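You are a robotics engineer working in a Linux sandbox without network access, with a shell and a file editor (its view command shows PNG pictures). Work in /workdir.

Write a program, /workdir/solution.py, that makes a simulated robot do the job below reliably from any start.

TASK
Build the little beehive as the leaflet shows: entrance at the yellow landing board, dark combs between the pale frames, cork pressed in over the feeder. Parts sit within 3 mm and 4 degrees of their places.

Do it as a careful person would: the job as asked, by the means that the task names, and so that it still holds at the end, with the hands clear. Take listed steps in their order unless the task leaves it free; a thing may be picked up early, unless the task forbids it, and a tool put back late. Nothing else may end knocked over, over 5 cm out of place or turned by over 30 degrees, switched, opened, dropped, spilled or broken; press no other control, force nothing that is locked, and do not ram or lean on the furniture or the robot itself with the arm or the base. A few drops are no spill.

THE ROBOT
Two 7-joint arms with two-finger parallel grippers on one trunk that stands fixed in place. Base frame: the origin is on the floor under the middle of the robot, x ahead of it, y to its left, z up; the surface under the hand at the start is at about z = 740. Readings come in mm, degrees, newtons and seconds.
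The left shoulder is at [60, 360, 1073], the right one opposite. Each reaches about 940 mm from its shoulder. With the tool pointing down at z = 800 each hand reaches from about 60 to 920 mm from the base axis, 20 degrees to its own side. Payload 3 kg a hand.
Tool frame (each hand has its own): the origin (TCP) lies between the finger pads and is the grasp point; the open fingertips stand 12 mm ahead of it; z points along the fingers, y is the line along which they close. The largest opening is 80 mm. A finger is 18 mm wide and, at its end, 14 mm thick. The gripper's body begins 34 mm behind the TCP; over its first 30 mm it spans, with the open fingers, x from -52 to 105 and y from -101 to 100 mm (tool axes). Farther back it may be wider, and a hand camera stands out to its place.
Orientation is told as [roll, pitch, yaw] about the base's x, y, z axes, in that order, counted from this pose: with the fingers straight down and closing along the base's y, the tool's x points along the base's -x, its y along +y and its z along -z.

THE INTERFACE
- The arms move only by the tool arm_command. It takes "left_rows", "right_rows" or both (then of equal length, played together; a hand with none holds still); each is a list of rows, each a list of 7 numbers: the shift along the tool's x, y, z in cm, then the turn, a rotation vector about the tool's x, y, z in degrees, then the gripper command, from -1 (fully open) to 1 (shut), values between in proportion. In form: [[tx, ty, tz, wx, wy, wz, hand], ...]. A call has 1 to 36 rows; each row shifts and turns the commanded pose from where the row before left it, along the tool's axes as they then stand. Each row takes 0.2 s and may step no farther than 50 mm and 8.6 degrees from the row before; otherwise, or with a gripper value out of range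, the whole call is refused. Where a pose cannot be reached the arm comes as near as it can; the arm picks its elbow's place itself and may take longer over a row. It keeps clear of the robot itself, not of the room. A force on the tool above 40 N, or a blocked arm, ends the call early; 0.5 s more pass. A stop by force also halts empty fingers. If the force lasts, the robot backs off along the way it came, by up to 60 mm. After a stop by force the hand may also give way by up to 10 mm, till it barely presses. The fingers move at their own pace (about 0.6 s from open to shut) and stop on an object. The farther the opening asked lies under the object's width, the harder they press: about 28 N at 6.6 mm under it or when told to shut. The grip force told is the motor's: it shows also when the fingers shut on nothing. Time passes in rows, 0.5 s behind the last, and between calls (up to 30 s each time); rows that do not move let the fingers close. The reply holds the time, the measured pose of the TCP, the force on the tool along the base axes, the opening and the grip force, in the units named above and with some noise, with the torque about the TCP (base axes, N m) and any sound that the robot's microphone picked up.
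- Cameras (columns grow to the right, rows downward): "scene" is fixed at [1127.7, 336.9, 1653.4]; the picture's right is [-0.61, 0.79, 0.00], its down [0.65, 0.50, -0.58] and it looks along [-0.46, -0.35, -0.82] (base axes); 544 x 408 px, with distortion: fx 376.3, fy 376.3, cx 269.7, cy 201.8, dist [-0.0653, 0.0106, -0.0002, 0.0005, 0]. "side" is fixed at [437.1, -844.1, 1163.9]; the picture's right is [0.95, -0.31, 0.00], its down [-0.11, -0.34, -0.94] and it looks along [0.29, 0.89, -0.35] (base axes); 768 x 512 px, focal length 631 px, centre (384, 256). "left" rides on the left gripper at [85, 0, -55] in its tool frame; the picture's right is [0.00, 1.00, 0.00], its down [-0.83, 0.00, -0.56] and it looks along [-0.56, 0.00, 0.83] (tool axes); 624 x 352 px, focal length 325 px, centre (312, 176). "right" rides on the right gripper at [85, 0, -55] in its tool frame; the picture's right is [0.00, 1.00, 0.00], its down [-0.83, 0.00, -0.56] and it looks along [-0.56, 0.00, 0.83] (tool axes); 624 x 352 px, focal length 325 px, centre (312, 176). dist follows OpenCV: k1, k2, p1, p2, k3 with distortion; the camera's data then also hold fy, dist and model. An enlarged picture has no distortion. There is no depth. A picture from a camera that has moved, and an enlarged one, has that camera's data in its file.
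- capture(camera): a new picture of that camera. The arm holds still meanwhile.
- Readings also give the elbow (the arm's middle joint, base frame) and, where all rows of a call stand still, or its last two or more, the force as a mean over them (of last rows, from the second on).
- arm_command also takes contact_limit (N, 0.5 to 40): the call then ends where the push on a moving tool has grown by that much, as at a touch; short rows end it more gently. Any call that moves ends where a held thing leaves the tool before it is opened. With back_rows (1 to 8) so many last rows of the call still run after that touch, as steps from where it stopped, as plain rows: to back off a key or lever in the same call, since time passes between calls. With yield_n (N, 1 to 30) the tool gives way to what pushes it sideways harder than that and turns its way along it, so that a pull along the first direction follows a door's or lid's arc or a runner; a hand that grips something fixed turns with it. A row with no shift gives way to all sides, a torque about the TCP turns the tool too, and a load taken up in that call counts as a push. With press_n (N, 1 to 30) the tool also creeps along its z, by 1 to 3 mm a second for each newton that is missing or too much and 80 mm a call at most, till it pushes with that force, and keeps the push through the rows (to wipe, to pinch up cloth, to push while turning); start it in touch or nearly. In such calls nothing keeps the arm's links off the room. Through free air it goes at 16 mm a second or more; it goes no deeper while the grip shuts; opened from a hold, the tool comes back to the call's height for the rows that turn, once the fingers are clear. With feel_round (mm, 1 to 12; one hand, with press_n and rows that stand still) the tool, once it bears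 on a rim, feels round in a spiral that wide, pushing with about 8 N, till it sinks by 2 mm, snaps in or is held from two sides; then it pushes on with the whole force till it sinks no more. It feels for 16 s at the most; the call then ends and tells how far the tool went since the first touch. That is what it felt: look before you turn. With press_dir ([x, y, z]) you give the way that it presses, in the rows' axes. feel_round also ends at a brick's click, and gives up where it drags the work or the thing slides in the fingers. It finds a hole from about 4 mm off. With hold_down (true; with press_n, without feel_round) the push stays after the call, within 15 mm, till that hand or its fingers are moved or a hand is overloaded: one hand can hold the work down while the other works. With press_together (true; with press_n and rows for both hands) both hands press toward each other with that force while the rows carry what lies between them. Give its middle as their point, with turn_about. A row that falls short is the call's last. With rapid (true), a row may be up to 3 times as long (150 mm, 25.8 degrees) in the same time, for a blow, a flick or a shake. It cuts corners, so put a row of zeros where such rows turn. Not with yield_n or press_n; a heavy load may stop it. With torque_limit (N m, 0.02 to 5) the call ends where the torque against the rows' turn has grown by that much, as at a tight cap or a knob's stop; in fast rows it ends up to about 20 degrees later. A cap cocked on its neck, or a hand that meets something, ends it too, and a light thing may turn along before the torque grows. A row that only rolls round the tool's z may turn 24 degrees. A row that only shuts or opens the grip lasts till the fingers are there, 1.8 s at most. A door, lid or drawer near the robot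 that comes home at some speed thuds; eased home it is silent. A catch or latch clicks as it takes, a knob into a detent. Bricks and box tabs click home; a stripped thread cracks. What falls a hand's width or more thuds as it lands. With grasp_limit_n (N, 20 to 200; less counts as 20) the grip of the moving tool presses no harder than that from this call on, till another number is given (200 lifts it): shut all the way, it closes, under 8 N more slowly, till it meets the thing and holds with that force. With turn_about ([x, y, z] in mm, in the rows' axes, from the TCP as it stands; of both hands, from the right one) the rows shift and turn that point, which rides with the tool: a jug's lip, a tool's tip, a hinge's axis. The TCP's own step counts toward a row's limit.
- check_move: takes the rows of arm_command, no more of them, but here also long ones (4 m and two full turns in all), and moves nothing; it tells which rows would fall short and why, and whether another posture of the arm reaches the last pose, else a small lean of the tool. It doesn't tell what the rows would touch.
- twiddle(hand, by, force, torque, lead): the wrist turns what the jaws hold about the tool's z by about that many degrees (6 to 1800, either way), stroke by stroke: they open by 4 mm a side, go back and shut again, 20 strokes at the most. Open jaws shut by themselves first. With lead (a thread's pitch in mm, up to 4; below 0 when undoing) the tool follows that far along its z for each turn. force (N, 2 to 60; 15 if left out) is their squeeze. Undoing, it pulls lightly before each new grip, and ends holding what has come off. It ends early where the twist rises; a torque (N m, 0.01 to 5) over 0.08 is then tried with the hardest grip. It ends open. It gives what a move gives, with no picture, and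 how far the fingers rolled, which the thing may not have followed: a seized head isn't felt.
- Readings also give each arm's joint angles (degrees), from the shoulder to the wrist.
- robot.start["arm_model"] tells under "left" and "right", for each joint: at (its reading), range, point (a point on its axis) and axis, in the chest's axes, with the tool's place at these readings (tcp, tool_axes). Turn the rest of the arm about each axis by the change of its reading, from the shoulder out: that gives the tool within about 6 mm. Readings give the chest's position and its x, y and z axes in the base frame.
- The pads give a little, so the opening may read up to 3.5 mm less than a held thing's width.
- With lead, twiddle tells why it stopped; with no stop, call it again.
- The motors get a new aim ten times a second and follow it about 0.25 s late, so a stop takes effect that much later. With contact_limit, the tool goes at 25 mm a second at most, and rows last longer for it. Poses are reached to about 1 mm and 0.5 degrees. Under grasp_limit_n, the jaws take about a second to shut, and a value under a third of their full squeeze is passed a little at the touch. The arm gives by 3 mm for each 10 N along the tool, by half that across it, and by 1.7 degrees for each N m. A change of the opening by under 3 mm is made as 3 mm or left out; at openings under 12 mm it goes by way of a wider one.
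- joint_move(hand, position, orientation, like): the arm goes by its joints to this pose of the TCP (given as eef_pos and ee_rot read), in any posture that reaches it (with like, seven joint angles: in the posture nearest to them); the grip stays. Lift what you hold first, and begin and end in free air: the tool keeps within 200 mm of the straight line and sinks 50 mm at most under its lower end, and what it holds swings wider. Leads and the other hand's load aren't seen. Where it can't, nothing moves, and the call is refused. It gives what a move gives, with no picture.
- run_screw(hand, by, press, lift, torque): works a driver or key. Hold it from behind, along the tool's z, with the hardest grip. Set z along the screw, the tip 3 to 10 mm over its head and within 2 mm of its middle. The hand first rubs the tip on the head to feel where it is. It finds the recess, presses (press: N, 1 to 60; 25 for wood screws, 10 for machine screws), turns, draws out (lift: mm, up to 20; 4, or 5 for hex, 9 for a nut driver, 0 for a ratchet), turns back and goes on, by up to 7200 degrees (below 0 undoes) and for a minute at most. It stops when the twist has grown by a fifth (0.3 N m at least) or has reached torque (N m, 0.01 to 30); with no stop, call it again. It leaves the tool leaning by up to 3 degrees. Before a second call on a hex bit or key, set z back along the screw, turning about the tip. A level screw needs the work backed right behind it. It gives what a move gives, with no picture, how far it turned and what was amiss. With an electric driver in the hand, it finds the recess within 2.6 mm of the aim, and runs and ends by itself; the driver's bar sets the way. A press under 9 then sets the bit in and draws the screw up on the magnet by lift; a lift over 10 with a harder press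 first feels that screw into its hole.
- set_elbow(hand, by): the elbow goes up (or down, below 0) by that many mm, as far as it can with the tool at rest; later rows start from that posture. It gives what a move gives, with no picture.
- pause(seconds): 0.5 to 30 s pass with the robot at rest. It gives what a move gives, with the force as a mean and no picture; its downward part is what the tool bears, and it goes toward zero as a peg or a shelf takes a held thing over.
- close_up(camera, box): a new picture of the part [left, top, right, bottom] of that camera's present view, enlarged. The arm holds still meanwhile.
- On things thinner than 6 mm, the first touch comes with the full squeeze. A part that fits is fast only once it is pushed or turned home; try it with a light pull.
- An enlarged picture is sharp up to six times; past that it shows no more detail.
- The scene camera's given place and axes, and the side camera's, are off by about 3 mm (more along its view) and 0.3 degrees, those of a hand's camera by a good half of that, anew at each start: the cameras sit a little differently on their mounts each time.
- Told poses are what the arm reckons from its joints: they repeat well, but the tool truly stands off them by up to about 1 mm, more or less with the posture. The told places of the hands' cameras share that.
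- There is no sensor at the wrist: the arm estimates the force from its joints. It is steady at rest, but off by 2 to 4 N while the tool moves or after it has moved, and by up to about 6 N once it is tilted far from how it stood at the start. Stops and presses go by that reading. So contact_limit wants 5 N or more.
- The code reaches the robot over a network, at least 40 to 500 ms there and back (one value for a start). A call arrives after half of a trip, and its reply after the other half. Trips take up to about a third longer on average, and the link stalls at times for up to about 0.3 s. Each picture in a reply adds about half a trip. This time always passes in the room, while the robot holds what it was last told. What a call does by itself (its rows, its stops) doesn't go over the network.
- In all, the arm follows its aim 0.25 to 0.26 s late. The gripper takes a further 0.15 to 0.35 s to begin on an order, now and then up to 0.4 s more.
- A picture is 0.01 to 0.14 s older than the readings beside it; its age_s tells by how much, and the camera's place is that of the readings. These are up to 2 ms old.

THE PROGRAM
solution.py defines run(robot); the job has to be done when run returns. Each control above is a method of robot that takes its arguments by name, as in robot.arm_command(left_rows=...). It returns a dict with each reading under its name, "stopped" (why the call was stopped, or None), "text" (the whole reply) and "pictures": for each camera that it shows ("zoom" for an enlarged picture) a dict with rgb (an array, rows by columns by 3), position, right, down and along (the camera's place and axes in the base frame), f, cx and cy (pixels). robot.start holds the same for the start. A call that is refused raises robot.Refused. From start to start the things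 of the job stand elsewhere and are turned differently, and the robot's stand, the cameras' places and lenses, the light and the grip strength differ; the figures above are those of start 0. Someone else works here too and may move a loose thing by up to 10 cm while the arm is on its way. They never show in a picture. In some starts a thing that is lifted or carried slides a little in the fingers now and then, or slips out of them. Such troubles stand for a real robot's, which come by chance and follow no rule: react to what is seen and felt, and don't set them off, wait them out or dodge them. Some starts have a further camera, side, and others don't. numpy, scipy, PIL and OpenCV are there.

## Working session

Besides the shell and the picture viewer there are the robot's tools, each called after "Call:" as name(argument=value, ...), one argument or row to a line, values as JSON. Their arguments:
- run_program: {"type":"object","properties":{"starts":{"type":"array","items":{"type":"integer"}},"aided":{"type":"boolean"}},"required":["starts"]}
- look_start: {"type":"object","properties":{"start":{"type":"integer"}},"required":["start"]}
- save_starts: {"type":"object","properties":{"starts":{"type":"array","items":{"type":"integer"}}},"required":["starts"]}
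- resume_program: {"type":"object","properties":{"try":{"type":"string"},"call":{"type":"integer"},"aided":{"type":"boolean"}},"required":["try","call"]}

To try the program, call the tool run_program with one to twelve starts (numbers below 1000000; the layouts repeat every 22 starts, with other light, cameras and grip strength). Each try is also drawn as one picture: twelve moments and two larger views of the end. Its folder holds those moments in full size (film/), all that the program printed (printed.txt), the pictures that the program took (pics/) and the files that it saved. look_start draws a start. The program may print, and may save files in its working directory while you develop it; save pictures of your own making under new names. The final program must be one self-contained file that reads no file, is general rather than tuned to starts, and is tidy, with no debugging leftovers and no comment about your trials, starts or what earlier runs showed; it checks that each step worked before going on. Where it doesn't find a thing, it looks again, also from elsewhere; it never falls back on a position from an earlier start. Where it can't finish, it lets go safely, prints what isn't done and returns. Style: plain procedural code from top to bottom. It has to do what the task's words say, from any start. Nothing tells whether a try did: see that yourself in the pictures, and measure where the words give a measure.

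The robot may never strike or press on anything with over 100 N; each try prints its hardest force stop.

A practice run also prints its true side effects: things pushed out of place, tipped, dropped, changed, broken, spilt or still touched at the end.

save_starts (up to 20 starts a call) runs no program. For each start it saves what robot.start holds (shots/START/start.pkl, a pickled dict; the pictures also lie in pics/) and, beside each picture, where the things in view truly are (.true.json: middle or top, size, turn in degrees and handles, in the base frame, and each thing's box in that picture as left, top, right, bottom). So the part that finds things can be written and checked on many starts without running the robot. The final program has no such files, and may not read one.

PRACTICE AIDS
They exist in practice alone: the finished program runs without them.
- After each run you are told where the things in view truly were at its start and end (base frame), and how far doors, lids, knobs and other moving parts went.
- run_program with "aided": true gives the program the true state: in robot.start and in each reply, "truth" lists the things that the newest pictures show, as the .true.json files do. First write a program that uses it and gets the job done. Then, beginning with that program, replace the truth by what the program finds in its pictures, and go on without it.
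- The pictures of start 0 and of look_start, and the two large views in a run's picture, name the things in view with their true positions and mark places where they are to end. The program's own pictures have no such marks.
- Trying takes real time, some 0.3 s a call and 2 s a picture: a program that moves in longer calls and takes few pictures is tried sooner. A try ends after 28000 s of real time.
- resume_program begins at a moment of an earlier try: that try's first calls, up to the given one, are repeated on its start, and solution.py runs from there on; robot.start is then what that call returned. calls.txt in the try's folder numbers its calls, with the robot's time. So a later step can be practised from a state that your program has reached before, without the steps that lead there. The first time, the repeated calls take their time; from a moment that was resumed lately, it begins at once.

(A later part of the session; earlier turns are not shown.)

```bash
cd /workdir && cat src/6_take.py src/8_steps.py
```

```text
# ---------------------------------------------------------------- taking a part

# Where the tool holds each kind of part (y, z in the part's axes), and how wide the part is there.
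HOLDS = {"long wall": (3.5, -20, 16), "entrance wall": (0, -18, 9), "vent wall": (0, -18, 9), "feeder": (0, 3, 23),
         "comb": (0, 3, 16), "pale frame": (0, 3, 16), "cover": (0, 25.5, 26), "cork": (0, 26, 30), "roof": (0, 78, 16)}
ROUND = ("cover", "cork")
PLAY = 16       # how much wider than the part the fingers open to go round it


def grasps(name):
    """The ways to hold a part: tool poses in its axes."""
    y, z, _ = HOLDS[kind(name)]
    ways = grid([0, -18, 18] if name == "cork" else [0], np.arange(0, 360, {"cork": 15, "cover": 90}.get(name, 180)))
    return np.array([pose((0, y, z), pitch=pitch, yaw=yaw) @ DOWN for pitch, yaw in ways])


def choose_grasp(side, name, goals):
    """The grasp that leaves the hand room and suits the wrist best, both here and at one of the goals."""
    options = []
    for grasp in grasps(name):
        T = places[name] @ grasp
        room = gap(apply(T, hand_points(HOLDS[kind(name)][2] + PLAY)), [name]).min()
        for goal in goals:
            ends = abs(wrist_turn(side, T)), abs(wrist_turn(side, goal @ grasp))
            options.append((max(ends) + 0.2 * min(ends) + 3 * lean(T) + 30 * max(0, 6 - room), room, grasp))
    _, room, grasp = min(options, key=lambda option: option[0])
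    trace("grasp", name, room, grasp)
    if room < -1:
        astray.add(name)
        raise Setback(f"there is no room for the hand at the {name}")
    return grasp


def close_on(robot, side, name, grasp, width):
    """Shuts the fingers, which are round the part, and eases it up. A part that lies askew comes straight as it rises."""
    hand, T, opening = hands[side], hands[side]["aim"], hands[side]["opening"]
    face = places[name][:3, :3] @ grasp[:3, 1]
    up = (0, 0, 1) - face[2] * face * (abs(face[2]) < 0.6 and name in WALLS + FRAMES)     # as out of a slot
    if not set_opening(robot, side, 0) or not width - 4 < hand["opening"] < opening - 3:
        mistaken.append((name, places[name]))
        set_opening(robot, side, opening + 2)
        move(robot, side, T @ shift(z=-40), step=10)
        raise Setback(f"the fingers missed the {name}")
    hand.update({"holds": name, "held": inv(grasp), "taken": inv(grasp), "taken at": T})
    rose = move(robot, side, shift(*28 * up) @ T, step=8, rest=0)
    if rose and hand["opening"] > width + 3:
        rose = move(robot, side, shift(*28 * up + (0, 0, 50)) @ T, step=8, rest=2)
    if not rose or hand["opening"] > width + 4:
        mistaken.append((name, T @ inv(grasp)))
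        move(robot, side, T, step=6, contact_limit=6)
        let_go(robot, side)
        astray.add(name)
        raise Setback(f"the {name} did not come up straight")


def take(robot, side, name, goals):
    """Picks a waiting part up, so that it can go to one of the goals."""
    width = HOLDS[kind(name)][2]
    hands[side]["grip"] = 1 - (width + PLAY) / 40
    for _ in range(4):
        grasp = choose_grasp(side, name, goals)
        T = places[name] @ grasp
        travel(robot, side, drawn_in(side, raised(T @ shift(z=T[2, 3] - CLEAR_Z), CLEAR_Z)))
        if not see_again(robot, side, name):
            continue
        above = drawn_in(side, places[name] @ grasp @ shift(z=-50), LONGEST + 2)
        if not (move(robot, side, above) and confirm(name, look(robot, side))):
            continue
        level(name)
        T, waited[name] = places[name] @ grasp, places[name]
        if move(robot, side, T @ shift(z=-35), T, step=8, contact_limit=12):
            close_on(robot, side, name, grasp, width)
            return travel(robot, side, drawn_in(side, raised(T, CLEAR_Z)))
        move(robot, side, above)
    astray.add(name)
    raise Setback(f"there is no way to the {name}")


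def let_go(robot, side, wider=12):
    hand = hands[side]
    hand["holds"] = None
    set_opening(robot, side, hand["opening"] + wider)
    move(robot, side, hand["aim"] @ shift(z=-30), step=10, rest=0)


def carry(side, T):
    """The tool pose that brings the held part to T."""
    return T @ inv(hands[side]["held"])


def set_aside(robot, side, name, seats=()):
    """Stands a part on a free spot of the table, well in from its near edge."""
    reach = shape_of(name)["bounds"][1]
    inside = grid(np.linspace(-reach[0], reach[0], 15), np.linspace(-reach[1], reach[1], 11), [8])
    options = []
    for x, y, yaw in grid(np.arange(580, 790, 20), np.arange(200, 680, 20) * SIGN[side], [0, 90, 180, 270]):
        T = pose((x, y, TABLE), yaw=yaw)
        points = apply(T, inside)
        room = min(gap(points, [name]).min(), (points[:, 0] - TABLE_X[0]).min() + 20,
                   (TABLE_Y[1] - abs(points[:, 1])).min() + 40)
        options.append((min(room, 50) - 0.05 * abs(x - 760) - 0.05 * abs(wrap(yaw - heading(places[name]))), T))
    goal = max(options, key=lambda option: option[0])[1]
    if not hands[side]["holds"]:
        take(robot, side, name, [goal])
    travel(robot, side, carry(side, shift(z=25) @ goal))
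    move(robot, side, carry(side, shift(z=-1) @ goal), step=3, contact_limit=6)
    let_go(robot, side)
    level(name)


# ---------------------------------------------------------------- step 1: the floor

def plan_drag(ignore):
    """The floor's poses on a clear way to a place where both hands reach all of it, and the least gap on that way."""
    start = np.r_[places["floor"][:2, 3], heading(places["floor"])]
    outline = shape_of("floor")["points"]
    outline = outline[outline[:, 2] < 20][::3] * (1, 1, 0) + (0, 0, 15)
    square = 90 * np.sign(start[2])
    shares = np.linspace(0, 1, 13)[1:, None]
    options = []
    for end in grid([645, 665, 685], np.arange(-30, 61, 10), square + np.array([-10, 0, 10])):
        for bend in (1, 0.4, 2.5):
            way = start + (end - start) * shares ** np.array([1, bend, bend])
            poses = twist(np.c_[way[:, :2], np.full(12, TABLE), np.zeros((12, 2)), way[:, 2]])
            room = gap(apply(poses, outline), ["floor", *ignore]).min(1)
            merit = (4 * min(room.min(), 12) + min(room[-1], 35) - 0.15 * abs(end[0] - 665) - 0.15 * abs(end[1] - 10)
                     - 0.3 * abs(end[2] - square + 10) - (bend != 1))
            options.append((merit, poses, room.min()))
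    return max(options, key=lambda option: option[0])[1:]


def draw_near(robot, side, name, seats=()):
    """Takes the floor by a post and slides it toward the robot."""
    hand = hands[side]
    hand["grip"] = 1 - 50 / 40
    options = []
    for x, y, yaw, tilt in grid(both(95), both(65), both(90), [0, 10, 20, 30, 40]):
        grasp = pose((x, y, 112), pitch=-tilt, yaw=yaw) @ DOWN
        T = places[name] @ grasp
        options.append((tilt + max(0, stretch(side, T @ shift(z=-70)) - 690) * 3 + abs(wrist_turn(side, T)) * 0.2
                        + 0.05 * norm(T[:3, 3] - shoulder(side)), grasp))
    grasp = min(options, key=lambda option: option[0])[1]
    travel(robot, side, drawn_in(side, places[name] @ grasp @ shift(z=-140)))
    if not (see_again(robot, side, name) and move(robot, side, places[name] @ grasp @ shift(z=-50))
            and confirm(name, look(robot, side))):
        raise Setback("the floor is not where it was")
    level(name)
    way = plan_drag([])[0]
    there = move(robot, side, places[name] @ grasp, step=8, contact_limit=12)
    try:
        if there and set_opening(robot, side, 0) and abs(hand["opening"] - 24) < 4:
            hand.update(holds=name, held=inv(grasp))
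            move(robot, side, *(way @ grasp), step=9)
    finally:
        hand["holds"] = None
        astray.discard(name)
        set_opening(robot, side, 50)
        move(robot, side, hand["aim"] @ shift(z=-50), step=15)
        level(name)
    if apart(places[name], way[-1])[0] > 15:
        raise Setback("the floor did not come along")


def prepare_floor(robot):
    calibrate(robot, "left", "cover", (-140, -60, 30))
    travel(robot, "left", viewpoint("left", middle("cork"), 270, -30))
    if not confirm("cork", look(robot, "left")):
        locate(robot, "left", "cork")
    attempt(robot, set_aside, "left", "cover")
    if plan_drag([])[1] < 6 and plan_drag(["cork"])[1] > plan_drag([])[1]:
        attempt(robot, set_aside, "left", "cork")
    attempt(robot, draw_near, "left", "floor")
    calibrate(robot, "left", "floor", (60, 0, -70, -140))
    stand_back(robot, "left")
    calibrate(robot, "right", "floor", (-140, -70, 60, 0))


# ---------------------------------------------------------------- watching the hive

IN_HAND = np.array([10, 0.4, 10, 0.15, 8, 0.4])     # a flat part, which may slide between the pads
BY_KNOB = np.array([3, 3, 5, 4, 4, 3])


def watch(robot, side, yaw, slant):
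    """Sends the other hand to where its camera sees the hive and what this hand holds over it."""
    hands[OTHER[side]]["grip"] = -1.0
    goal = viewpoint(OTHER[side], apply(places["floor"], (0, 0, 150)), 500, yaw * SIGN[side], slant)
    if apart(goal, hands[OTHER[side]]["aim"])[0] > 30:
        travel(robot, OTHER[side], goal, TABLE + 340)


def measure(robot, side, name, likely, doubt, others):
    """Measures the hive, and a part in or over it, in pictures of both hands. Tells whether the part was seen.

    likely() gives the part's likeliest pose and others() those that it may have gone to, once the hive is measured.
    """
    corners = np.r_[apply(places["floor"], grid(both(107), both(77), [70, 125])),
                    apply(places[name], grid(*shape_of(name)["bounds"].T))]
    views = [look(robot, side), look_closely(robot, OTHER[side], corners)]
    eye_doubts = {side: EYE_DOUBT, OTHER[side]: 2 * EYE_DOUBT}
    if not see_hive(views[1]):
        found = find_hive(look(robot, OTHER[side]))
        raise Setback("the hive has moved" if found else "the hive is not to be seen")
    level("floor")
    floor = places["floor"]
    move_hive(*fit_together(views, [("floor", floor, HIVE, floor)], (5, 4, 3, 2), eye_doubts))
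    T, share = track(name, likely(), views, doubt, others(), places[name])
    if share > 0.4:
        hive, T = fit_together(views, [("floor", floor, HIVE, places["floor"]), (name, likely(), doubt, T)],
                               (3, 2, 1.5), eye_doubts)
        move_hive(hive)
        places[name] = T
    trace("measure", name, untwist(inv(likely()) @ T), share, "each", [edge_share(n, U, [v]) for n, U in ((name, T), ("floor", places["floor"])) for v in views], places["floor"])
    return share > 0.4


def see_held(robot, side):
    """Measures how the part sits in the fingers, where it may have slid or swung."""
    hand = hands[side]
    name = hand["holds"]
    if kind(name) == "long wall" and hand["opening"] < 12:      # the pads have left the rail
        hand["taken"][1, 3] = 0
    slides = grid(np.arange(-12, 13, 1.5), [0], np.arange(-6, 27, 1.5), [0], np.arange(-24, 25, 1.5), [0])
    if not measure(robot, side, name, lambda: hand["tool"] @ hand["taken"], BY_KNOB if name in ROUND else IN_HAND,
                   lambda: hand["tool"] @ twist(slides) @ hand["taken"]):
        raise Setback(f"no clear view of the {name} in the hand")
    hand["held"] = inv(hand["tool"]) @ places[name]


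def hover(robot, side, seat, height):
    """Brings the held part over its seat, and measures both the hive and how the part sits in the fingers."""
    for up in (height + 25, height):
        travel(robot, side, carry(side, places["floor"] @ shift(z=up) @ seat), CLEAR_Z + 20 if up > height else TABLE)
        see_held(robot, side)


def check_seat(robot, side, name, seat):
    """Looks whether a part that has been let go sits in its place."""
    astray.add(name)
    travel(robot, side, raised(hands[side]["aim"], CLEAR_Z + 30))
    places[name] = places["floor"] @ seat
    jams = grid([0], [0], np.arange(0, 100, 1.5), [0], np.arange(-9, 9.1, 1.5), [0])
    seen = measure(robot, side, name, lambda: places["floor"] @ seat, np.array([5, 5, 20, 0.7, 5, 3]),
                   lambda: places["floor"] @ seat @ twist(jams))
    trace("seat", name, off_seat(name, seat))
    if not seen or off_seat(name, seat) > 3.5:
        raise Setback(f"the {name} does not sit in its place")
    astray.discard(name)
    built[name] = seat


def settle(robot, side, T, tip):
    """Brings the held part to T, closely at its point tip."""
    hand = hands[side]
    move(robot, side, carry(side, T), step=12, rest=2)
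    for _ in range(3):
        miss = apply(T, tip) - apply(places[hand["holds"]], tip)
        if norm(miss) < 0.6:
            break
        move(robot, side, shift(*0.8 * miss) @ hand["aim"], rest=2)


def bring(robot, side, name, seats):
    """Sees to it that the hand holds the part, and gives the seat that suits the wrist best."""
    if not hands[side]["holds"]:
        take(robot, side, name, [places["floor"] @ seat for seat in seats])
    return min(seats, key=lambda seat: abs(wrist_turn(side, carry(side, places["floor"] @ seat))))


# ---------------------------------------------------------------- steps 2 to 7: walls and frames

def ease_in(robot, side, mouth, corner, stages, **options):
    """Works the held part into its opening by way of one lower corner. Tells whether it met no stop.

    With the part at mouth, that corner is level with the rim. A stage gives the corner's offsets toward its
    own end, toward its own face and upward, and the part's tilts toward that end and that face.
    """
    end, face = np.sign(corner[:2])

    def at(along, across, up, tip, tilt):
        return mouth @ pose(corner + (end * along, face * across, up), -face * tilt, end * tip) @ shift(*-corner)

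    settle(robot, side, at(*stages[0]), corner)
    error = shift(*(hands[side]["aim"] - carry(side, at(*stages[0])))[:3, 3] * 0.5)
    path = []
    for a, b in zip(np.array(stages[:-1], float), np.array(stages[1:], float)):
        count = int(np.ceil(abs((b - a) / (1, 1, 1.2, 0.6, 3)).max()))
        path += [error @ carry(side, at(*a + (b - a) * (k + 1) / count)) for k in range(count)]
        path += path[-1:]
    return follow(robot, side, path, **options)


def toward_shoulder(side, T):
    """The sign of a part's face that looks toward the shoulder."""
    return np.sign(T[:3, 1] @ (shoulder(side) - T[:3, 3]))


def fit_wall(robot, side, name, seats):
    watch(robot, side, 25 if name in LONG_WALLS else 60, 60)
    seat = bring(robot, side, name, seats)
    hover(robot, side, seat, 120)
    mouth = places["floor"] @ shift(z=105) @ seat
    corner = np.array([shape_of(name)["bounds"][1, 0], 4.5 * toward_shoulder(side, mouth), -105])
    tip = np.degrees(3 / corner[0])
    if not ease_in(robot, side, mouth, corner,
                   [(-2, -2, 4, tip, 25), (-2, -2, -2, tip, 25), (1.5, -2, -2, tip, 25), (1.2, -2, -2, 0, 25),
                    (1.0, 0.6, -2, 0, 25), (0.8, 1, -3, 0, 10), (0.5, 0.8, -6, 0, 0), (0.2, 0.3, -14, 0, 0)],
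                   contact_limit=10):
        raise Setback(f"the {name} met a post")
    see_held(robot, side)
    miss = untwist(inv(seat) @ in_hive(name))
    trace("entered", miss)
    if miss[2] > 96 or abs(miss[:2]).max() > 5:
        raise Setback(f"the {name} missed its grooves")
    move(robot, side, shift(z=-miss[2]) @ hands[side]["aim"], step=5, contact_limit=10)
    trace("down", untwist(inv(seat) @ in_hive(name)))
    if in_hive(name)[2, 3] > seat[2, 3] + 25:
        raise Setback(f"the {name} jammed in its grooves")
    let_go(robot, side)
    check_seat(robot, side, name, seat)


def fit_frame(robot, side, name, seats):
    watch(robot, side, 70, 52)
    seat = bring(robot, side, name, seats)
    hover(robot, side, seat, 112)
    if not move(robot, side, carry(side, places["floor"] @ shift(z=29) @ seat), step=5, contact_limit=8):
        raise Setback(f"the {name} met something in the hive")
    see_held(robot, side)
    inward = -np.sign(seat[0, 3] * seat[0, 1]) * (name == "feeder")
    across = 1.2 * abs(inward)
    ease_in(robot, side, places["floor"] @ shift(z=19) @ seat, np.array([60.5, 1e-3 * (inward or 1), -10]),
            [(-1.5, across, 4, 2.5, 0), (-1.5, across, -2.5, 2.5, 0), (0.8, across, -2.5, 2.5, 0),
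             (0.8, across, -3.5, 0, 0), (0.2, across, -9, 0, 0)], contact_limit=8)
    see_held(robot, side)
    miss = untwist(inv(seat) @ in_hive(name))
    trace("entered", miss)
    if miss[2] > 14 or abs(miss[:2]).max() > 5 or abs(miss[4]) > 3:
        raise Setback(f"the {name} did not go between the walls")
    let_go(robot, side, 4.5)
    check_seat(robot, side, name, seat)


# ---------------------------------------------------------------- steps 8 to 10: cover, cork and roof

def fit_lid(robot, side, name, seats):
    height = {"cover": 6, "roof": 18}[name]     # how far the lid goes down into or over the hive
    watch(robot, side, 50, 58)
    seat = bring(robot, side, name, seats)
    hover(robot, side, seat, height + 10)
    settle(robot, side, places["floor"] @ shift(z=height + 3) @ seat, np.zeros(3))
    move(robot, side, shift(z=-height - 4) @ hands[side]["aim"], step=1.5, contact_limit=7)
    trace("down", untwist(inv(seat) @ in_hive(name)))
    if in_hive(name)[2, 3] > seat[2, 3] + 4:
        raise Setback(f"the {name} did not go down")
    let_go(robot, side)
    check_seat(robot, side, name, seat)


def press_home(robot, side, T):
    """Presses with shut fingers at T, harder and harder. Tells whether something snapped in."""
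    move(robot, side, shift(z=6) @ T, step=10)
    for depth in range(6, 34, 3):
        went = move(robot, side, shift(z=-depth) @ T, step=1, rest=3)
        snapped = "snap" in hands[side]["heard"]
        if snapped or not went:
            break
    move(robot, side, shift(z=30) @ T, step=10)
    return snapped


def set_cork_in(robot, side, name, seats):
    hand = hands[side]
    watch(robot, side, 50, 58)
    seat = bring(robot, side, name, seats)
    travel(robot, side, carry(side, places["floor"] @ shift(z=69) @ seat))
    for up in (23, 8):
        see_held(robot, side)
        hole = apply(fit("cover", places["cover"], [look(robot, side)], HIVE)[0], (64, 0, 12))
        move(robot, side, shift(*hole + (0, 0, up) - places[name][:3, 3]) @ hand["aim"], rest=2)
    settle(robot, side, shift(*hole + (0, 0, 2) - places[name][:3, 3]) @ places[name], np.zeros(3))
    move(robot, side, shift(z=-14) @ hand["aim"], step=1, contact_limit=8)
    trace("cork", places[name][:3, 3] - hole, hand["force"])
    if places[name][2, 3] > hole[2] - 5:
        raise Setback("the cork missed its hole")
    let_go(robot, side)
    places[name] = shift(*hole - (0, 0, 11))


def fit_cork(robot, side, name, seats):
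    if hands[side]["holds"] or off_seat(name, seats[0]) > 5:
        set_cork_in(robot, side, name, seats)
    astray.add(name)
    yaw, hole = -45 * SIGN[side], apply(places[name], (0, 0, 11))
    on_top = pose(hole + (0, 0, 26.5), yaw=yaw) @ DOWN
    set_opening(robot, side, 0)
    travel(robot, side, shift(z=20) @ on_top)
    if not press_home(robot, side, on_top) and not press_home(robot, side, on_top):
        print("The cork has had the hardest push, but was not heard to snap in.")
    set_opening(robot, side, 60)
    travel(robot, side, viewpoint(side, hole, 200, yaw, 55))
    places[name], share = fit(name, places["floor"] @ seats[0], [look(robot, side)], np.array([3, 3, 5, 1, 1, 0.01]))
    trace("seat", name, off_seat(name, seats[0]), share)
    if share < SURE or off_seat(name, seats[0]) > 3:
        raise Setback("the cork does not sit in its hole")
    astray.discard(name)
    built[name] = seats[0]


# ---------------------------------------------------------------- the whole job

def steps():
    """The leaflet's steps from the second on: how, with which hand, which part, and its seats in the floor's axes."""
    walls = sorted(LONG_WALLS, key=lambda name: places[name][0, 3])
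    grooves = sorted([pose((0, -66, 125)), pose((0, 66, 125), yaw=180)], key=lambda seat: (places["floor"] @ seat)[0, 3])
    return [*((fit_wall, "left", name, [seat]) for name, seat in zip(walls, grooves)),
            *((fit_wall, "left", name, [pose((x, 0, 125), yaw=yaw) for yaw in both(90)])
              for name, x in (("entrance wall", -96), ("vent wall", 96))),
            *((fit_frame, "right", name, [pose((x, 0, 116), yaw=yaw) for yaw in both(90)])
              for name, x in zip(FRAMES, (64, 0, -32, 32, -64))),
            (fit_lid, "left", "cover", [pose((0, 0, 119))]),
            (fit_cork, "left", "cork", [pose((64, 0, 120), yaw=yaw) for yaw in range(0, 360, 30)]),
            (fit_lid, "right", "roof", [pose((0, 0, 113), yaw=yaw) for yaw in (0, 180)])]


def build(robot):
    stand_back(robot, "left")
    survey(robot, "right", ["roof"] + FRAMES)
    stand_back(robot, "right")
    survey(robot, "left", ["cover", "floor"] + WALLS + ["cork"])
    note_stand("frame stand", FRAMES)
    note_stand("wall stand", WALLS)
    prepare_floor(robot)
    for step in steps():
        attempt(robot, *step)


def run(robot):
    for side in SIGN:
        hands[side] = {"mount": np.zeros(6), "gain": np.ones(3), "calibrated": False, "grip": -1.0, "holds": None, "failed": [],
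                       "arm": arm_of(robot.start, side)}
    note(robot.start)
    for hand in hands.values():
        hand["aim"] = hand["tool"]
    try:
        build(robot)
    except (GiveUp, Setback, robot.Refused) as trouble:
        print(f"Stopped: {trouble}")
    for side in SIGN:
        try:
            put_away(robot, side)
            stand_back(robot, side)
        except (GiveUp, Setback, robot.Refused) as trouble:
            print(f"The {side} arm is not back: {trouble}")
    undone = [name for name in PARTS if name not in built]
    print("Not fitted: " + ", ".join(undone) if undone else "The hive is built.")
```

```bash
cd /workdir && cat src/7_recover.py
```

```text
# ---------------------------------------------------------------- getting a fallen part back

def pinch(axis, width, xs, ys, zs):
    """Places where the fingers can close on a part along one of its axes."""
    turn = {"x": pose(yaw=90), "y": np.eye(4), "z": pose(roll=90)}[axis]
    return [(shift(*point) @ turn, width) for point in grid(xs, ys, zs)]


def frame_pinches(width):
    """By its faces, or by a lug of its top bar."""
    return (pinch("y", width, [-20, 20], [0], [-8, -81]) + pinch("y", width, both(42), [0], [-12, -45, -81])
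            + pinch("z", 10, both(61), [0], [-5]))


SHORT_WALL_PINCHES = pinch("y", 9, both(45), [0], [-13, -52, -85]) + pinch("y", 9, [0], [0], [-13, -86])
PINCHES = {"long wall": (pinch("y", 16, [-74, -32, 32, 74], [3.5], [-20]) + pinch("y", 9, [-75, -30, 30, 75], [0], [-91])
                         + pinch("y", 9, both(75), [0], [-55]) + pinch("z", 22, [-48, -16, 16, 48], [9], [-20])),
           "entrance wall": SHORT_WALL_PINCHES + pinch("x", 36.5, both(40.25), [0], [-106.3]), "vent wall": SHORT_WALL_PINCHES,
           "feeder": frame_pinches(24), "comb": frame_pinches(15.6),
           "pale frame": frame_pinches(15.6) + pinch("z", 10, [-25, 0, 25], both(6.2), [-5]),
           "cover": (pinch("x", 26, [0], [0], [26]) + pinch("y", 26, [0], [0], [26])
                     + pinch("z", 6, both(97), [-50, 0, 50], [9]) + pinch("z", 6, [-70, 0, 70], both(72), [9])),
           "cork": ([(pose((0, 0, z), yaw=yaw), 30) for z, yaw in grid([13, 19], np.arange(0, 180, 15))]
                    + pinch("z", 25, [0], [0], [12.5])),
           "roof": pinch("y", 16, [-100, -50, 0, 50, 100], [0], [74])}
sought = []         # parts whose recovery waits till another is out of the way
TOO_HARD = 300      # the cost above which a way is not tried
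EDGE_LINE = TABLE_X[0] + 23     # a flat part whose middle is here can be taken by what overhangs the table

# The fingers may go round a part askew, as it will turn to the pads when they shut. An entry gives the tool's turn,
# how much wider than the part the fingers open, and a price.
ENTRIES = [(pose(roll=roll, yaw=yaw), share * (PLAY + 0.3 * np.hypot(roll, yaw)), 2.5 * np.hypot(roll, yaw) + 70 * (1 - share))
           for roll, yaw, share in grid([0, -10, 10, -22, 22, -36, 36], [0, -22, 22], [1, 0.5])]
ENTRIES.sort(key=lambda entry: entry[2])


def entry_costs(side, name, grasps, width, entry):
    """For each grasp of a part where it lies: what it costs to get there, endlessly much if the hand would meet something."""
    askew, play, price = entry
    tools, points, chart = places[name] @ grasps @ askew, hand_points(width + play), relief([name], 2)
    sound = np.flatnonzero(lean(tools) < 100)
    for ground, back in ((chart, 0), (chart, 20), (chart, 40), (relief([], 2), 60)):
        sound = sound[height_over(ground, apply(tools[sound], points - (0, 0, back))).min(1) > 1]
    around = apply(grasps[sound] @ askew, np.r_[points, points - (0, 0, 15)])
    sound = sound[np.all([(around @ planes[:, :3].T - planes[:, 3]).max(2).min(1) > 1
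                          for planes in shape_of(name)["solids"]], axis=0)]
    costs = np.full(len(grasps), np.inf)
    costs[sound] = price + effort(side, tools[sound])
    return costs


def proper_grasps(name):
    """The grasps with which a part can go to its seat, and a price for each."""
    slides = np.zeros((1, 3)) if name in ROUND else grid([0, -15, 15, -30, 30], [0], [0, 6 if name in WALLS else 4])
    return (shifts(slides)[:, None] @ grasps(name)).reshape(-1, 4, 4), np.repeat(abs(slides) @ (1, 1, 3), len(grasps(name)))


def proper_grasp(side, name, seats):
    """A grasp of the part as it lies with which it can go straight to a seat, its width and the entry, if there is one."""
    (options, prices), width = proper_grasps(name), HOLDS[kind(name)][2]
    entries = [entry for entry in ENTRIES if name not in ROUND or np.allclose(entry[0], np.eye(4))]     # round things stay askew
    costs = prices + [entry_costs(side, name, options, width, entry) for entry in entries]
    if seats:
        costs += np.min([effort(side, places["floor"] @ seat @ options) for seat in seats], axis=0)
    entry, best = np.unravel_index(costs.argmin(), costs.shape)
    trace("proper", costs.min(), options[best], *entries[entry])
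    return (options[best], width, entries[entry]) if costs.min() < TOO_HARD else None


def seize(robot, side, name, grasp, width, entry):
    """Takes a part that lies anyhow, by the given grasp."""
    hand, T = hands[side], places[name] @ grasp @ entry[0]
    hand["failed"].append(T)
    hand["grip"] = 1 - (width + entry[1]) / 40
    reach(robot, side, T @ shift(z=-60), T, drawn_in(side, shift(z=60) @ T))
    if not move(robot, side, T @ shift(z=-32), step=5, rest=2, contact_limit=8):
        raise Setback(f"the hand met something on its way to the {name}")
    miss = (T @ shift(z=-32) - hand["tool"])[:3, 3]
    if not move(robot, side, shift(*0.7 * miss) @ T, step=3, contact_limit=7):
        short = apart(hand["tool"], T)[0]
        move(robot, side, hand["aim"] @ shift(z=-1 if short < 4 else -50), step=10)
        if short >= 4:
            raise Setback(f"the hand met something at the {name}")
    close_on(robot, side, name, grasp, width)
    rise(robot, side, CLEAR_Z + 40, step=25)
    hand["failed"].pop()


def rests(name):
    """The ways in which a part stands firmly by itself: its pose on the table, and what it costs to go on from there."""
    ups = [((0, 0, 1), 0)]
    if name == "cork":
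        ups += [((*way, 0), 90) for way in ring(1, sides=12)]
    return [(stood(name, shift(*-shape_of(name)["bounds"].mean(0)), up), price) for up, price in ups]


def release_for(side, name, grasp, width):
    """The best tool pose at which to stand down a part that is held by the grasp, and its cost."""
    spots = twist(grid(np.arange(580, 820, 25), np.arange(140, 670, 30) * SIGN[side], [0], [0], [0], np.arange(0, 360, 30)))
    best, charts = (np.inf, None), [relief([name], margin) for margin in (4, 20, 50)]
    for rest, price in rests(name):
        if lean(rest @ grasp) > 95 or price > best[0]:
            continue
        points = apply(spots @ rest, shape_of(name)["points"][::3])
        cramped = [(points[..., 2] - height_over(chart, points) != TABLE).any(1) for chart in charts]
        tools = spots @ rest @ grasp
        hand = np.concatenate([hand_points(width + PLAY) - (0, 0, back) for back in (0, 50)])
        free = np.flatnonzero(~cramped[0] & (points[..., 0].min(1) > TABLE_X[0] + 10))
        free = free[height_over(charts[0], apply(tools[free], hand)).min(1) > 2]
        cost = (price + effort(side, tools[free]) + 25 * np.sum(cramped, axis=0)[free]
                + 0.7 * np.maximum(0, 650 - points[free, :, 0].min(1))
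                + 0.2 * np.maximum(0, 200 - abs(tools[free, 1, 3] - middle(name)[1])))
        if cost.min(initial=np.inf) < best[0]:
            best = cost.min(), tools[free][cost.argmin()]
    return best


def second_grasps(name, grasp, width):
    """The proper grasps, priced by the room that they leave to a hand which has the part by the given grasp."""
    options, prices = proper_grasps(name)
    points = hand_points(HOLDS[kind(name)][2] + PLAY)
    points = apply(inv(grasp) @ options, np.r_[points, points - (0, 0, 30)])
    room = np.min([(points @ planes[:, :3].T - planes[:, 3]).max(2).min(1)
                   for planes in hand_solids(width + PLAY) + CAMERA_SOLIDS], axis=0)
    return options, np.where(room > 15, prices + 2 * np.maximum(0, 45 - room), np.inf)


def makeshift(side, name):
    """A pinch of the part as it lies, its width and the entry, if there is one from which the part can be got upright.

    Also gives where to stand the part down, unless it is better passed to the other hand.
    """
    ways = np.array([pose(pitch=pitch) @ pose(yaw=yaw) @ shift(z=-back)
                     for pitch, yaw, back in grid(np.arange(0, 360, 7.5), (0, 180), (0, 3, 6, 9))])
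    passing = 50 if name not in ("cork", "roof") and hands[OTHER[side]]["calibrated"] else np.inf
    standing, best = rests(name), (TOO_HARD, None)
    for entry in ENTRIES:
        options = []
        for place, width in PINCHES[kind(name)]:
            prices = entry_costs(side, name, place @ ways, width, entry)
            prices += 4 * norm(ways[:, :3, 3], axis=1) + 0.1 * norm(place[:2, 3])
            for price, grasp in zip(prices[prices < best[0]], place @ ways[prices < best[0]]):
                passed = price + passing + second_grasps(name, grasp, width)[1].min()
                best = min(best, (passed, (grasp, width, entry, None)), key=lambda way: way[0])
                options += [(price + more + 0.8 * lean(rest @ grasp), price, grasp, width)
                            for rest, more in standing if lean(rest @ grasp) < 95]
        for least, price, grasp, width in sorted(options, key=lambda option: option[0])[:10]:
            if least < best[0]:
                cost, release = release_for(side, name, grasp, width)
                best = min(best, (price + cost, (grasp, width, entry, release)), key=lambda way: way[0])
        if best[0] < 130 + entry[2]:
            break
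    trace("makeshift", best[0], *((best[1][0], *best[1][2], best[1][3]) if best[1] else ()))
    return best[1]


def meeting(side):
    """Where a hand is to hold out its part, and the grasp by which the other hand is to take it."""
    hand, count = hands[side], 20000
    name, dice = hand["holds"], np.random.default_rng(len(hand["failed"]))
    options, prices = second_grasps(name, inv(hand["held"]), hand["opening"])
    chosen, centres = dice.integers(len(options), size=count), dice.uniform((600, -60, 1040), (720, 60, 1100), (count, 3))
    parts = (shifts(centres) @ turns(Rotation.random(count, dice).as_rotvec(degrees=True))
             @ shift(*-shape_of(name)["bounds"].mean(0)))
    tools = {side: parts @ inv(hand["held"]), OTHER[side]: parts @ options[chosen]}
    leverage = abs(np.cross(centres - tools[side][:, :3, 3], tools[side][:, :3, 1])[:, 2])
    prices = prices[chosen] + 0.3 * leverage
    for each, T in tools.items():
        prices += 60 * T[:, 1, 2] * SIGN[each] + 40 * np.maximum(0, -T[:, 0, 2]) + 2 * np.maximum(0, lean(T) - 85)
    best = np.argsort(prices)[:250]
    prices = prices[best] + sum(effort(each, T[best]) for each, T in tools.items())
    if prices.min() > TOO_HARD:
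        raise Setback(f"the hands cannot meet at the {name}")
    trace("meeting", prices.min(), *(T[best[prices.argmin()]] @ DOWN for T in tools.values()), options[chosen[best[prices.argmin()]]])
    return tools[side][best[prices.argmin()]], options[chosen[best[prices.argmin()]]]


def hand_over(robot, side):
    """Passes the held part to the other hand, which takes it by a proper grasp."""
    giver, other, taker = hands[side], OTHER[side], hands[OTHER[side]]
    name = giver["holds"]
    width = HOLDS[kind(name)][2]
    swings = twist(grid(np.arange(-6, 7, 2), [0], np.arange(-6, 7, 2), [0], np.arange(-50, 51, 1.5), [0]))
    for _ in range(4):
        T, grasp = meeting(side)
        before = T @ giver["held"] @ grasp @ shift(z=-80)
        giver["failed"].append(T)
        taker["grip"] = 1 - (width + PLAY) / 40
        reach(robot, other, shift(y=-130 * SIGN[side]) @ before)
        reach(robot, side, shift(y=130 * SIGN[side]) @ T)
        if move(robot, side, T, step=25) and move(robot, other, before, step=25):
            was = places[name]
            seen, share = track(name, was, [look(robot, other)], LOOSE / 2, giver["tool"] @ swings @ giver["held"])
            trace("offered", untwist(inv(was) @ seen), share)
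            if share > SURE:
                giver["held"], goal = inv(giver["tool"]) @ seen, seen @ grasp
            if (share > SURE and apart(was, seen)[1] < 10 and move(robot, other, goal @ shift(z=-32), step=10, rest=2)
                    and move(robot, other, goal, step=4, contact_limit=7)):
                set_opening(robot, other, 0)
                if abs(taker["opening"] - width) < 4:
                    break
                set_opening(robot, other, width + PLAY)
        move(robot, other, before, shift(y=-130 * SIGN[side]) @ before, step=20)
        move(robot, side, shift(y=130 * SIGN[side]) @ T, step=20)
    else:
        raise Setback(f"the {name} did not pass to the other hand")
    taker.update({"holds": name, "held": inv(grasp), "taken": inv(grasp), "taken at": giver["taken at"] @ giver["held"] @ grasp})
    let_go(robot, side, PLAY)
    move(robot, side, shift(y=130 * SIGN[side]) @ T @ shift(z=-50), step=20)
    move(robot, other, shift(y=-130 * SIGN[side]) @ goal, step=20)
    straighten(robot, side)


def stand_down(robot, side, release):
    """Sets the held part on the table with the tool about at release, and lets it go."""
    hands[side]["failed"].append(release)
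    reach(robot, side, shift(z=40) @ release, release, release @ shift(z=-50))
    if move(robot, side, shift(z=6) @ release, step=5, rest=0, contact_limit=7):
        move(robot, side, shift(z=-10) @ release, step=1.5, contact_limit=5)
    move(robot, side, shift(z=0.3) @ hands[side]["tool"], rest=2)
    let_go(robot, side, PLAY)
    move(robot, side, hands[side]["aim"] @ shift(z=-25), step=10, rest=0)
    hands[side]["failed"].pop()


def put_away(robot, side):
    """Stands the part that a hand holds on a free spot of the table, or else where it came from."""
    hand = hands[side]
    for tries in range(6):
        if hand["holds"]:
            astray.add(hand["holds"])
            release = release_for(side, hand["holds"], inv(hand["held"]), hand["opening"])[1]
            try:
                stand_down(robot, side, hand["taken at"] if release is None or tries > 3 else release)
            except Setback as setback:
                print(f"Setback: {setback}")
    if hand["holds"]:
        raise GiveUp(f"there is no way to put the {hand['holds']} down")


def slide_ways(side, name, chart):
    """Ways to slide a part till it overhangs the table's edge, the best first: rows of motions, and their lengths."""
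    dice, centre, count = np.random.default_rng(len(hands[side]["failed"])), middle(name), 3000
    ys, leads, rolls = grid(np.arange(60, 640, 15) * SIGN[side], (-30, -15, 0, 15, 30), both(90)).T
    ends = (shifts(np.c_[np.full(len(ys), TABLE_X[0] - 15), ys, np.full(len(ys), TABLE)]) @ turns(np.outer(leads, (0, 0, 1)))
            @ pose(pitch=-90) @ turns(np.outer(rolls, (0, 0, 1))) @ DOWN)
    prices = effort(side, ends) + 0.5 * abs(leads)
    chosen, turn = dice.choice(np.flatnonzero(prices < np.inf), count), dice.normal(0, 30, count) * dice.integers(0, 3, count)
    corners = apply(turns(np.outer(turn, (0, 0, 1))), apply(places[name], grid(*shape_of(name)["bounds"].T)) - centre)
    foremost = corners[np.arange(count), corners[..., 0].argmin(1)]
    goals = np.c_[np.maximum(EDGE_LINE, TABLE_X[0] - 45 - foremost[:, 0]) - centre[0],
                  ys[chosen] - 0.7 * foremost[:, 1] - centre[1], turn]
    vias = goals * dice.random((count, 3)) + dice.normal(size=goals.shape) * (60, 60, 20) * dice.integers(0, 2, (count, 1))
    vias[:count // 5] = goals[:count // 5] / 2
    shares = np.linspace(0, 1, 13)[1:, None]
    ways = np.concatenate([vias[:, None] * shares, vias[:, None] + (goals - vias)[:, None] * shares], 1)
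    motions = twist(np.insert(ways, [2, 2, 2], 0, axis=2) + (*centre, 0, 0, 0)) @ shift(*-centre)
    points = apply(motions @ places[name], shape_of(name)["points"][::7])
    height = height_over(chart, points)
    steps = norm(np.diff(ways, axis=1, prepend=0), axis=2)
    blocked = (height < -3).sum(2) + 0.1 * (points[..., 2] - height > TABLE + 1).sum(2)
    cost = prices[chosen] + 0.2 * abs(turn) + (steps * (0.1 + 0.6 * blocked)).sum(1)
    cost[((ways[..., 0] + centre[0]).min(1) < min(EDGE_LINE, centre[0]) - 1) | (norm(goals, axis=1) < 20)] = np.inf
    best = np.argsort(cost)[:60]
    trace("ways", cost[best[0]], goals[best[0]], vias[best[0]], blocked[best[0]])
    return motions[best], steps[best].cumsum(1)


def touches_on(name, opening):
    """Tool poses with both fingertips on the upper face of a wall or frame, and how poor each is."""
    T, bounds = places[name], shape_of(name)["bounds"]
    face = T @ shift(0, np.sign(T[2, 1]) * -bounds[0, 1], bounds[0, 2] / 2)
    x, z, yaw, pitch = grid([0, -12, 12, -35, 35], [0, -12, 12, -30, 30], np.arange(0, 360, 22.5), [0, -20, 20, -38, 38]).T
    touches = (shifts(apply(face, np.c_[x, 0 * x, z])) @ turns(np.outer(yaw, (0, 0, 1))) @ turns(np.outer(pitch, (0, 1, 0)))
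               @ DOWN @ shift(z=-12))
    tips = apply(touches, grid([0], both(opening / 2 + 4), [12]))
    drops = (tips - face[:3, 3]) @ face[:3, 1] / face[2, 1]
    under = apply(inv(face), tips - drops[..., None] * (0, 0, 1))[..., [0, 2]]
    on_face = (abs(under) < (bounds[1, 0] - 10 * (name in FRAMES) - 3, -bounds[0, 2] / 2 - 3)).all((1, 2))
    touches = shifts(np.outer(9 * np.sin(np.radians(abs(pitch))) - drops.min(1), (0, 0, 1))) @ touches
    return touches[on_face], (np.hypot(x, z) + 3 * np.ptp(drops, axis=1) + 0.4 * abs(pitch))[on_face]


def plan_slide(side, name):
    """For a way to the table's edge: the fingers' opening, the tool's poses along its first stretch, and what the part sweeps."""
    chart, slope = relief([name], 4), angle_of(abs(places[name][2, 1]))
    if name not in WALLS + FRAMES or slope > 55 or middle(name)[2] > TABLE + 70:
        return None
    most = 260 if slope < 8 and middle(name)[2] < TABLE + 16 else 70
    starts = {}
    for opening in (80, 30):
        touches, prices = touches_on(name, opening)
        clear = np.flatnonzero(height_over(chart, apply(touches, hand_points(opening))).min(1) > -1)
        prices = prices[clear] + effort(side, touches[clear])
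        best = np.argsort(prices)[:min(150, np.sum(prices < TOO_HARD))]
        starts[opening] = touches[clear[best]], prices[best]
    for motions, lengths in zip(*slide_ways(side, name, chart)):
        count, options = max(1, np.sum(lengths <= most)), []
        for opening, (touches, prices) in starts.items():
            tools = np.r_[[np.eye(4)], motions[:count]][:, None] @ touches
            sound = (stretch(side, tools) < LONGEST - 4) & (abs(wrist_turn(side, tools)) < 155)
            sound &= height_over(chart, apply(tools, hand_points(opening))).min(2) > -1
            sound &= apply(tools, grid([0], both(opening / 2), [12]))[..., 0].min(2) > TABLE_X[0]
            poor = prices + (opening < 80) * (10 + abs(heading(motions[count - 1])))
            options += [(200 * lengths[far - 1] / lengths[count - 1] - poor[k], opening, tools[:far + 1, k])
                        for k, far in enumerate(sound.cumprod(0).sum(0) - 1)
                        if far > 0 and lengths[far - 1] >= min(25, lengths[count - 1])]
        if options:
            return *max(options, key=lambda option: option[0])[1:], apply(motions @ places[name], shape_of(name)["points"])
    return None


def slide(robot, side, name, opening, tools):
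    """Presses the open fingertips on a wall or frame and slides it, briskly enough for them not to creep on it."""
    hand = hands[side]
    trace("slide", opening, tools[0], tools[-1])
    hand["grip"] = 1 - opening / 40
    hand["failed"].append(tools[0])
    reach(robot, side, shift(z=35) @ tools[0], *tools[::-4][::-1])
    move(robot, side, shift(z=4) @ tools[0], step=6, contact_limit=7)
    tools = tools @ inv(tools[0]) @ hand["aim"]
    fine = [T for A, B in zip(tools, tools[1:]) for T in line(A, B, 1, 0.7)]
    path = [tools[0]] * 8
    for T, onward in zip(fine, fine[1:]):
        if max(np.divide(apart(path[-1], onward), (13, 8.4))) > 1 and len(path) < 33:
            path.append(T)
    path += [T] * 2 if len(path) < 33 else path[-1:] * 2
    follow(robot, side, path, press_n=12, press_dir=(-path[0][2, :3]).tolist())
    move(robot, side, shift(z=45) @ hand["aim"], step=10, rest=2)
    hand["aim"], places[name] = hand["tool"], path[-1] @ inv(path[0]) @ places[name]
    hand["failed"].pop()


def plan_nudge(side, name):
    """The tool's pose behind a part and the way to push it, toward where it has the most room."""
    dice, count = np.random.default_rng(len(hands[side]["failed"])), 6000
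    points, chart, whole = apply(places[name], shape_of(name)["points"]), relief([name], 2), relief([], 2)
    ways = turns(grid([0], [0], direction(places[name][:3, 0]) + np.arange(0, 360, 22.5)))[:, :3, 0]
    crowding = np.array([400 * np.mean([height_over(chart, points + ahead * way) < -3 for ahead in (20, 40)])
                         + 100 * np.mean(height_over(relief([name], 60), points + 40 * way) < -3)
                         + 0.5 * abs(middle(name)[0] + 40 * way[0] - 700) for way in ways])
    for _ in range(6):
        chosen = dice.integers(len(ways), size=count)
        tips = dice.choice(points, count) + dice.uniform((-6, -6, -9), (6, 6, -5), (count, 3))
        tools = (shifts(tips - 25 * ways[chosen]) @ turns(dice.uniform(-1, 1, (count, 3)) * (40, 40, 0))
                 @ turns(dice.uniform(0, 360, (count, 1)) * (0, 0, 1)) @ DOWN @ shift(z=-12))
        prices = crowding[chosen] + abs(np.cross(tips - middle(name), ways[chosen])[:, 2]) + 0.5 * lean(tools)
        best = np.argsort(prices)
        for ground, ahead in ((whole, 0), (chart, 20), (chart, 40), (chart, 55)):
            best = best[height_over(ground, apply(tools[best], hand_points(0)) + ahead * ways[chosen[best], None]).min(1) > 1]
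        prices = prices[best[:100]] + effort(side, tools[best[:100]])
        trace("nudges", prices.min(initial=np.inf))
        if prices.min(initial=np.inf) < TOO_HARD:
            return tools[best[prices.argmin()]], ways[chosen[best[prices.argmin()]]]
    return None


def nudge(robot, side, T, way):
    """Pushes with the shut fingers from T."""
    trace("nudge", T, way)
    hands[side]["grip"] = 1.0
    hands[side]["failed"].append(T)
    reach(robot, side, shift(z=40) @ T, T)
    if move(robot, side, T, step=5, contact_limit=7):
        move(robot, side, shift(*55 * way) @ T, step=4, contact_limit=10)
    move(robot, side, shift(*(0, 0, 45) - 4 * way) @ hands[side]["aim"], step=10)


def hindrance(side, name, points, within):
    """The loose part that comes nearest to the points, if it is within that distance and there is room for it elsewhere."""
    gaps = {other: gap(points, set(places) - {other}).min() for other in PARTS if other not in [name, *built, *sought]}
    for other in sorted(gaps, key=gaps.get):
        if gaps[other] < within and release_for(side, other, grasps(other)[0], HOLDS[kind(other)][2])[0] < TOO_HARD:
            return other
    return None


def clear_away(robot, side, name, seats=()):
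    stand_back(robot, OTHER[side])
    if not hands[side]["holds"]:
        take(robot, side, name, [places[name]])
    put_away(robot, side)


def shift_about(robot, side, name, tries):
    """Does something toward a grasp of a part that offers none."""
    way = plan_slide(side, name)
    other = hindrance(side, name, *((way[2], 0) if way else (apply(places[name], shape_of(name)["points"]), 45)))
    trace("hindrance", other)
    if not way and (tries < 2 or not other) and (push := plan_nudge(side, name)):
        nudge(robot, side, *push)
    elif other:
        sought.append(name)
        attempt(robot, clear_away, nearer_hand(side, middle(other)), other)
        sought.pop()
    elif way:
        slide(robot, side, name, *way[:2])
    else:
        raise GiveUp(f"the {name} lies where it cannot be taken")


def recover(robot, side, name, seats):
    """Gets a part that lies astray into a hand, unless it is in its seat. Gives that hand."""
    if name == "floor":
        raise GiveUp("the floor is not to be found")
    for hand in hands.values():
        hand["failed"] = []
    for tries in range(25):
        try:
            for each in SIGN:
                put_away(robot, each)
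            rise(robot, side, step=20)
            side = locate(robot, side, name, seats)
            seat = min(seats, key=lambda seat: off_seat(name, seat), default=None)
            if seats and off_seat(name, seat) < 2.5:
                if name != "cork":      # which is still to be pressed
                    built[name] = seat
                break
            if way := proper_grasp(side, name, seats):
                seize(robot, side, name, *way)
                break
            if way := makeshift(side, name):
                seize(robot, side, name, *way[:3])
                if way[3] is None:
                    hand_over(robot, side)
                    side = OTHER[side]
                    break
                stand_down(robot, side, way[3])
            else:
                shift_about(robot, side, name, tries)
        except Setback as setback:
            print(f"Setback: {setback}")
    else:
        raise GiveUp(f"the {name} could not be got back")
    astray.discard(name)
    straighten(robot, side)
    return side


def attempt(robot, step, side, name, seats=()):
    """Does a step with a part, and begins it anew after a setback."""
    for again in range(8):
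        try:
            if name in astray:
                side = recover(robot, side, name, seats)
            elif again:
                rise(robot, side, step=12)
            if name not in built:
                step(robot, side, name, seats)
            return
        except Setback as setback:
            print(f"Setback: {setback}")
    raise GiveUp(f"the {name} gave too many setbacks")
```

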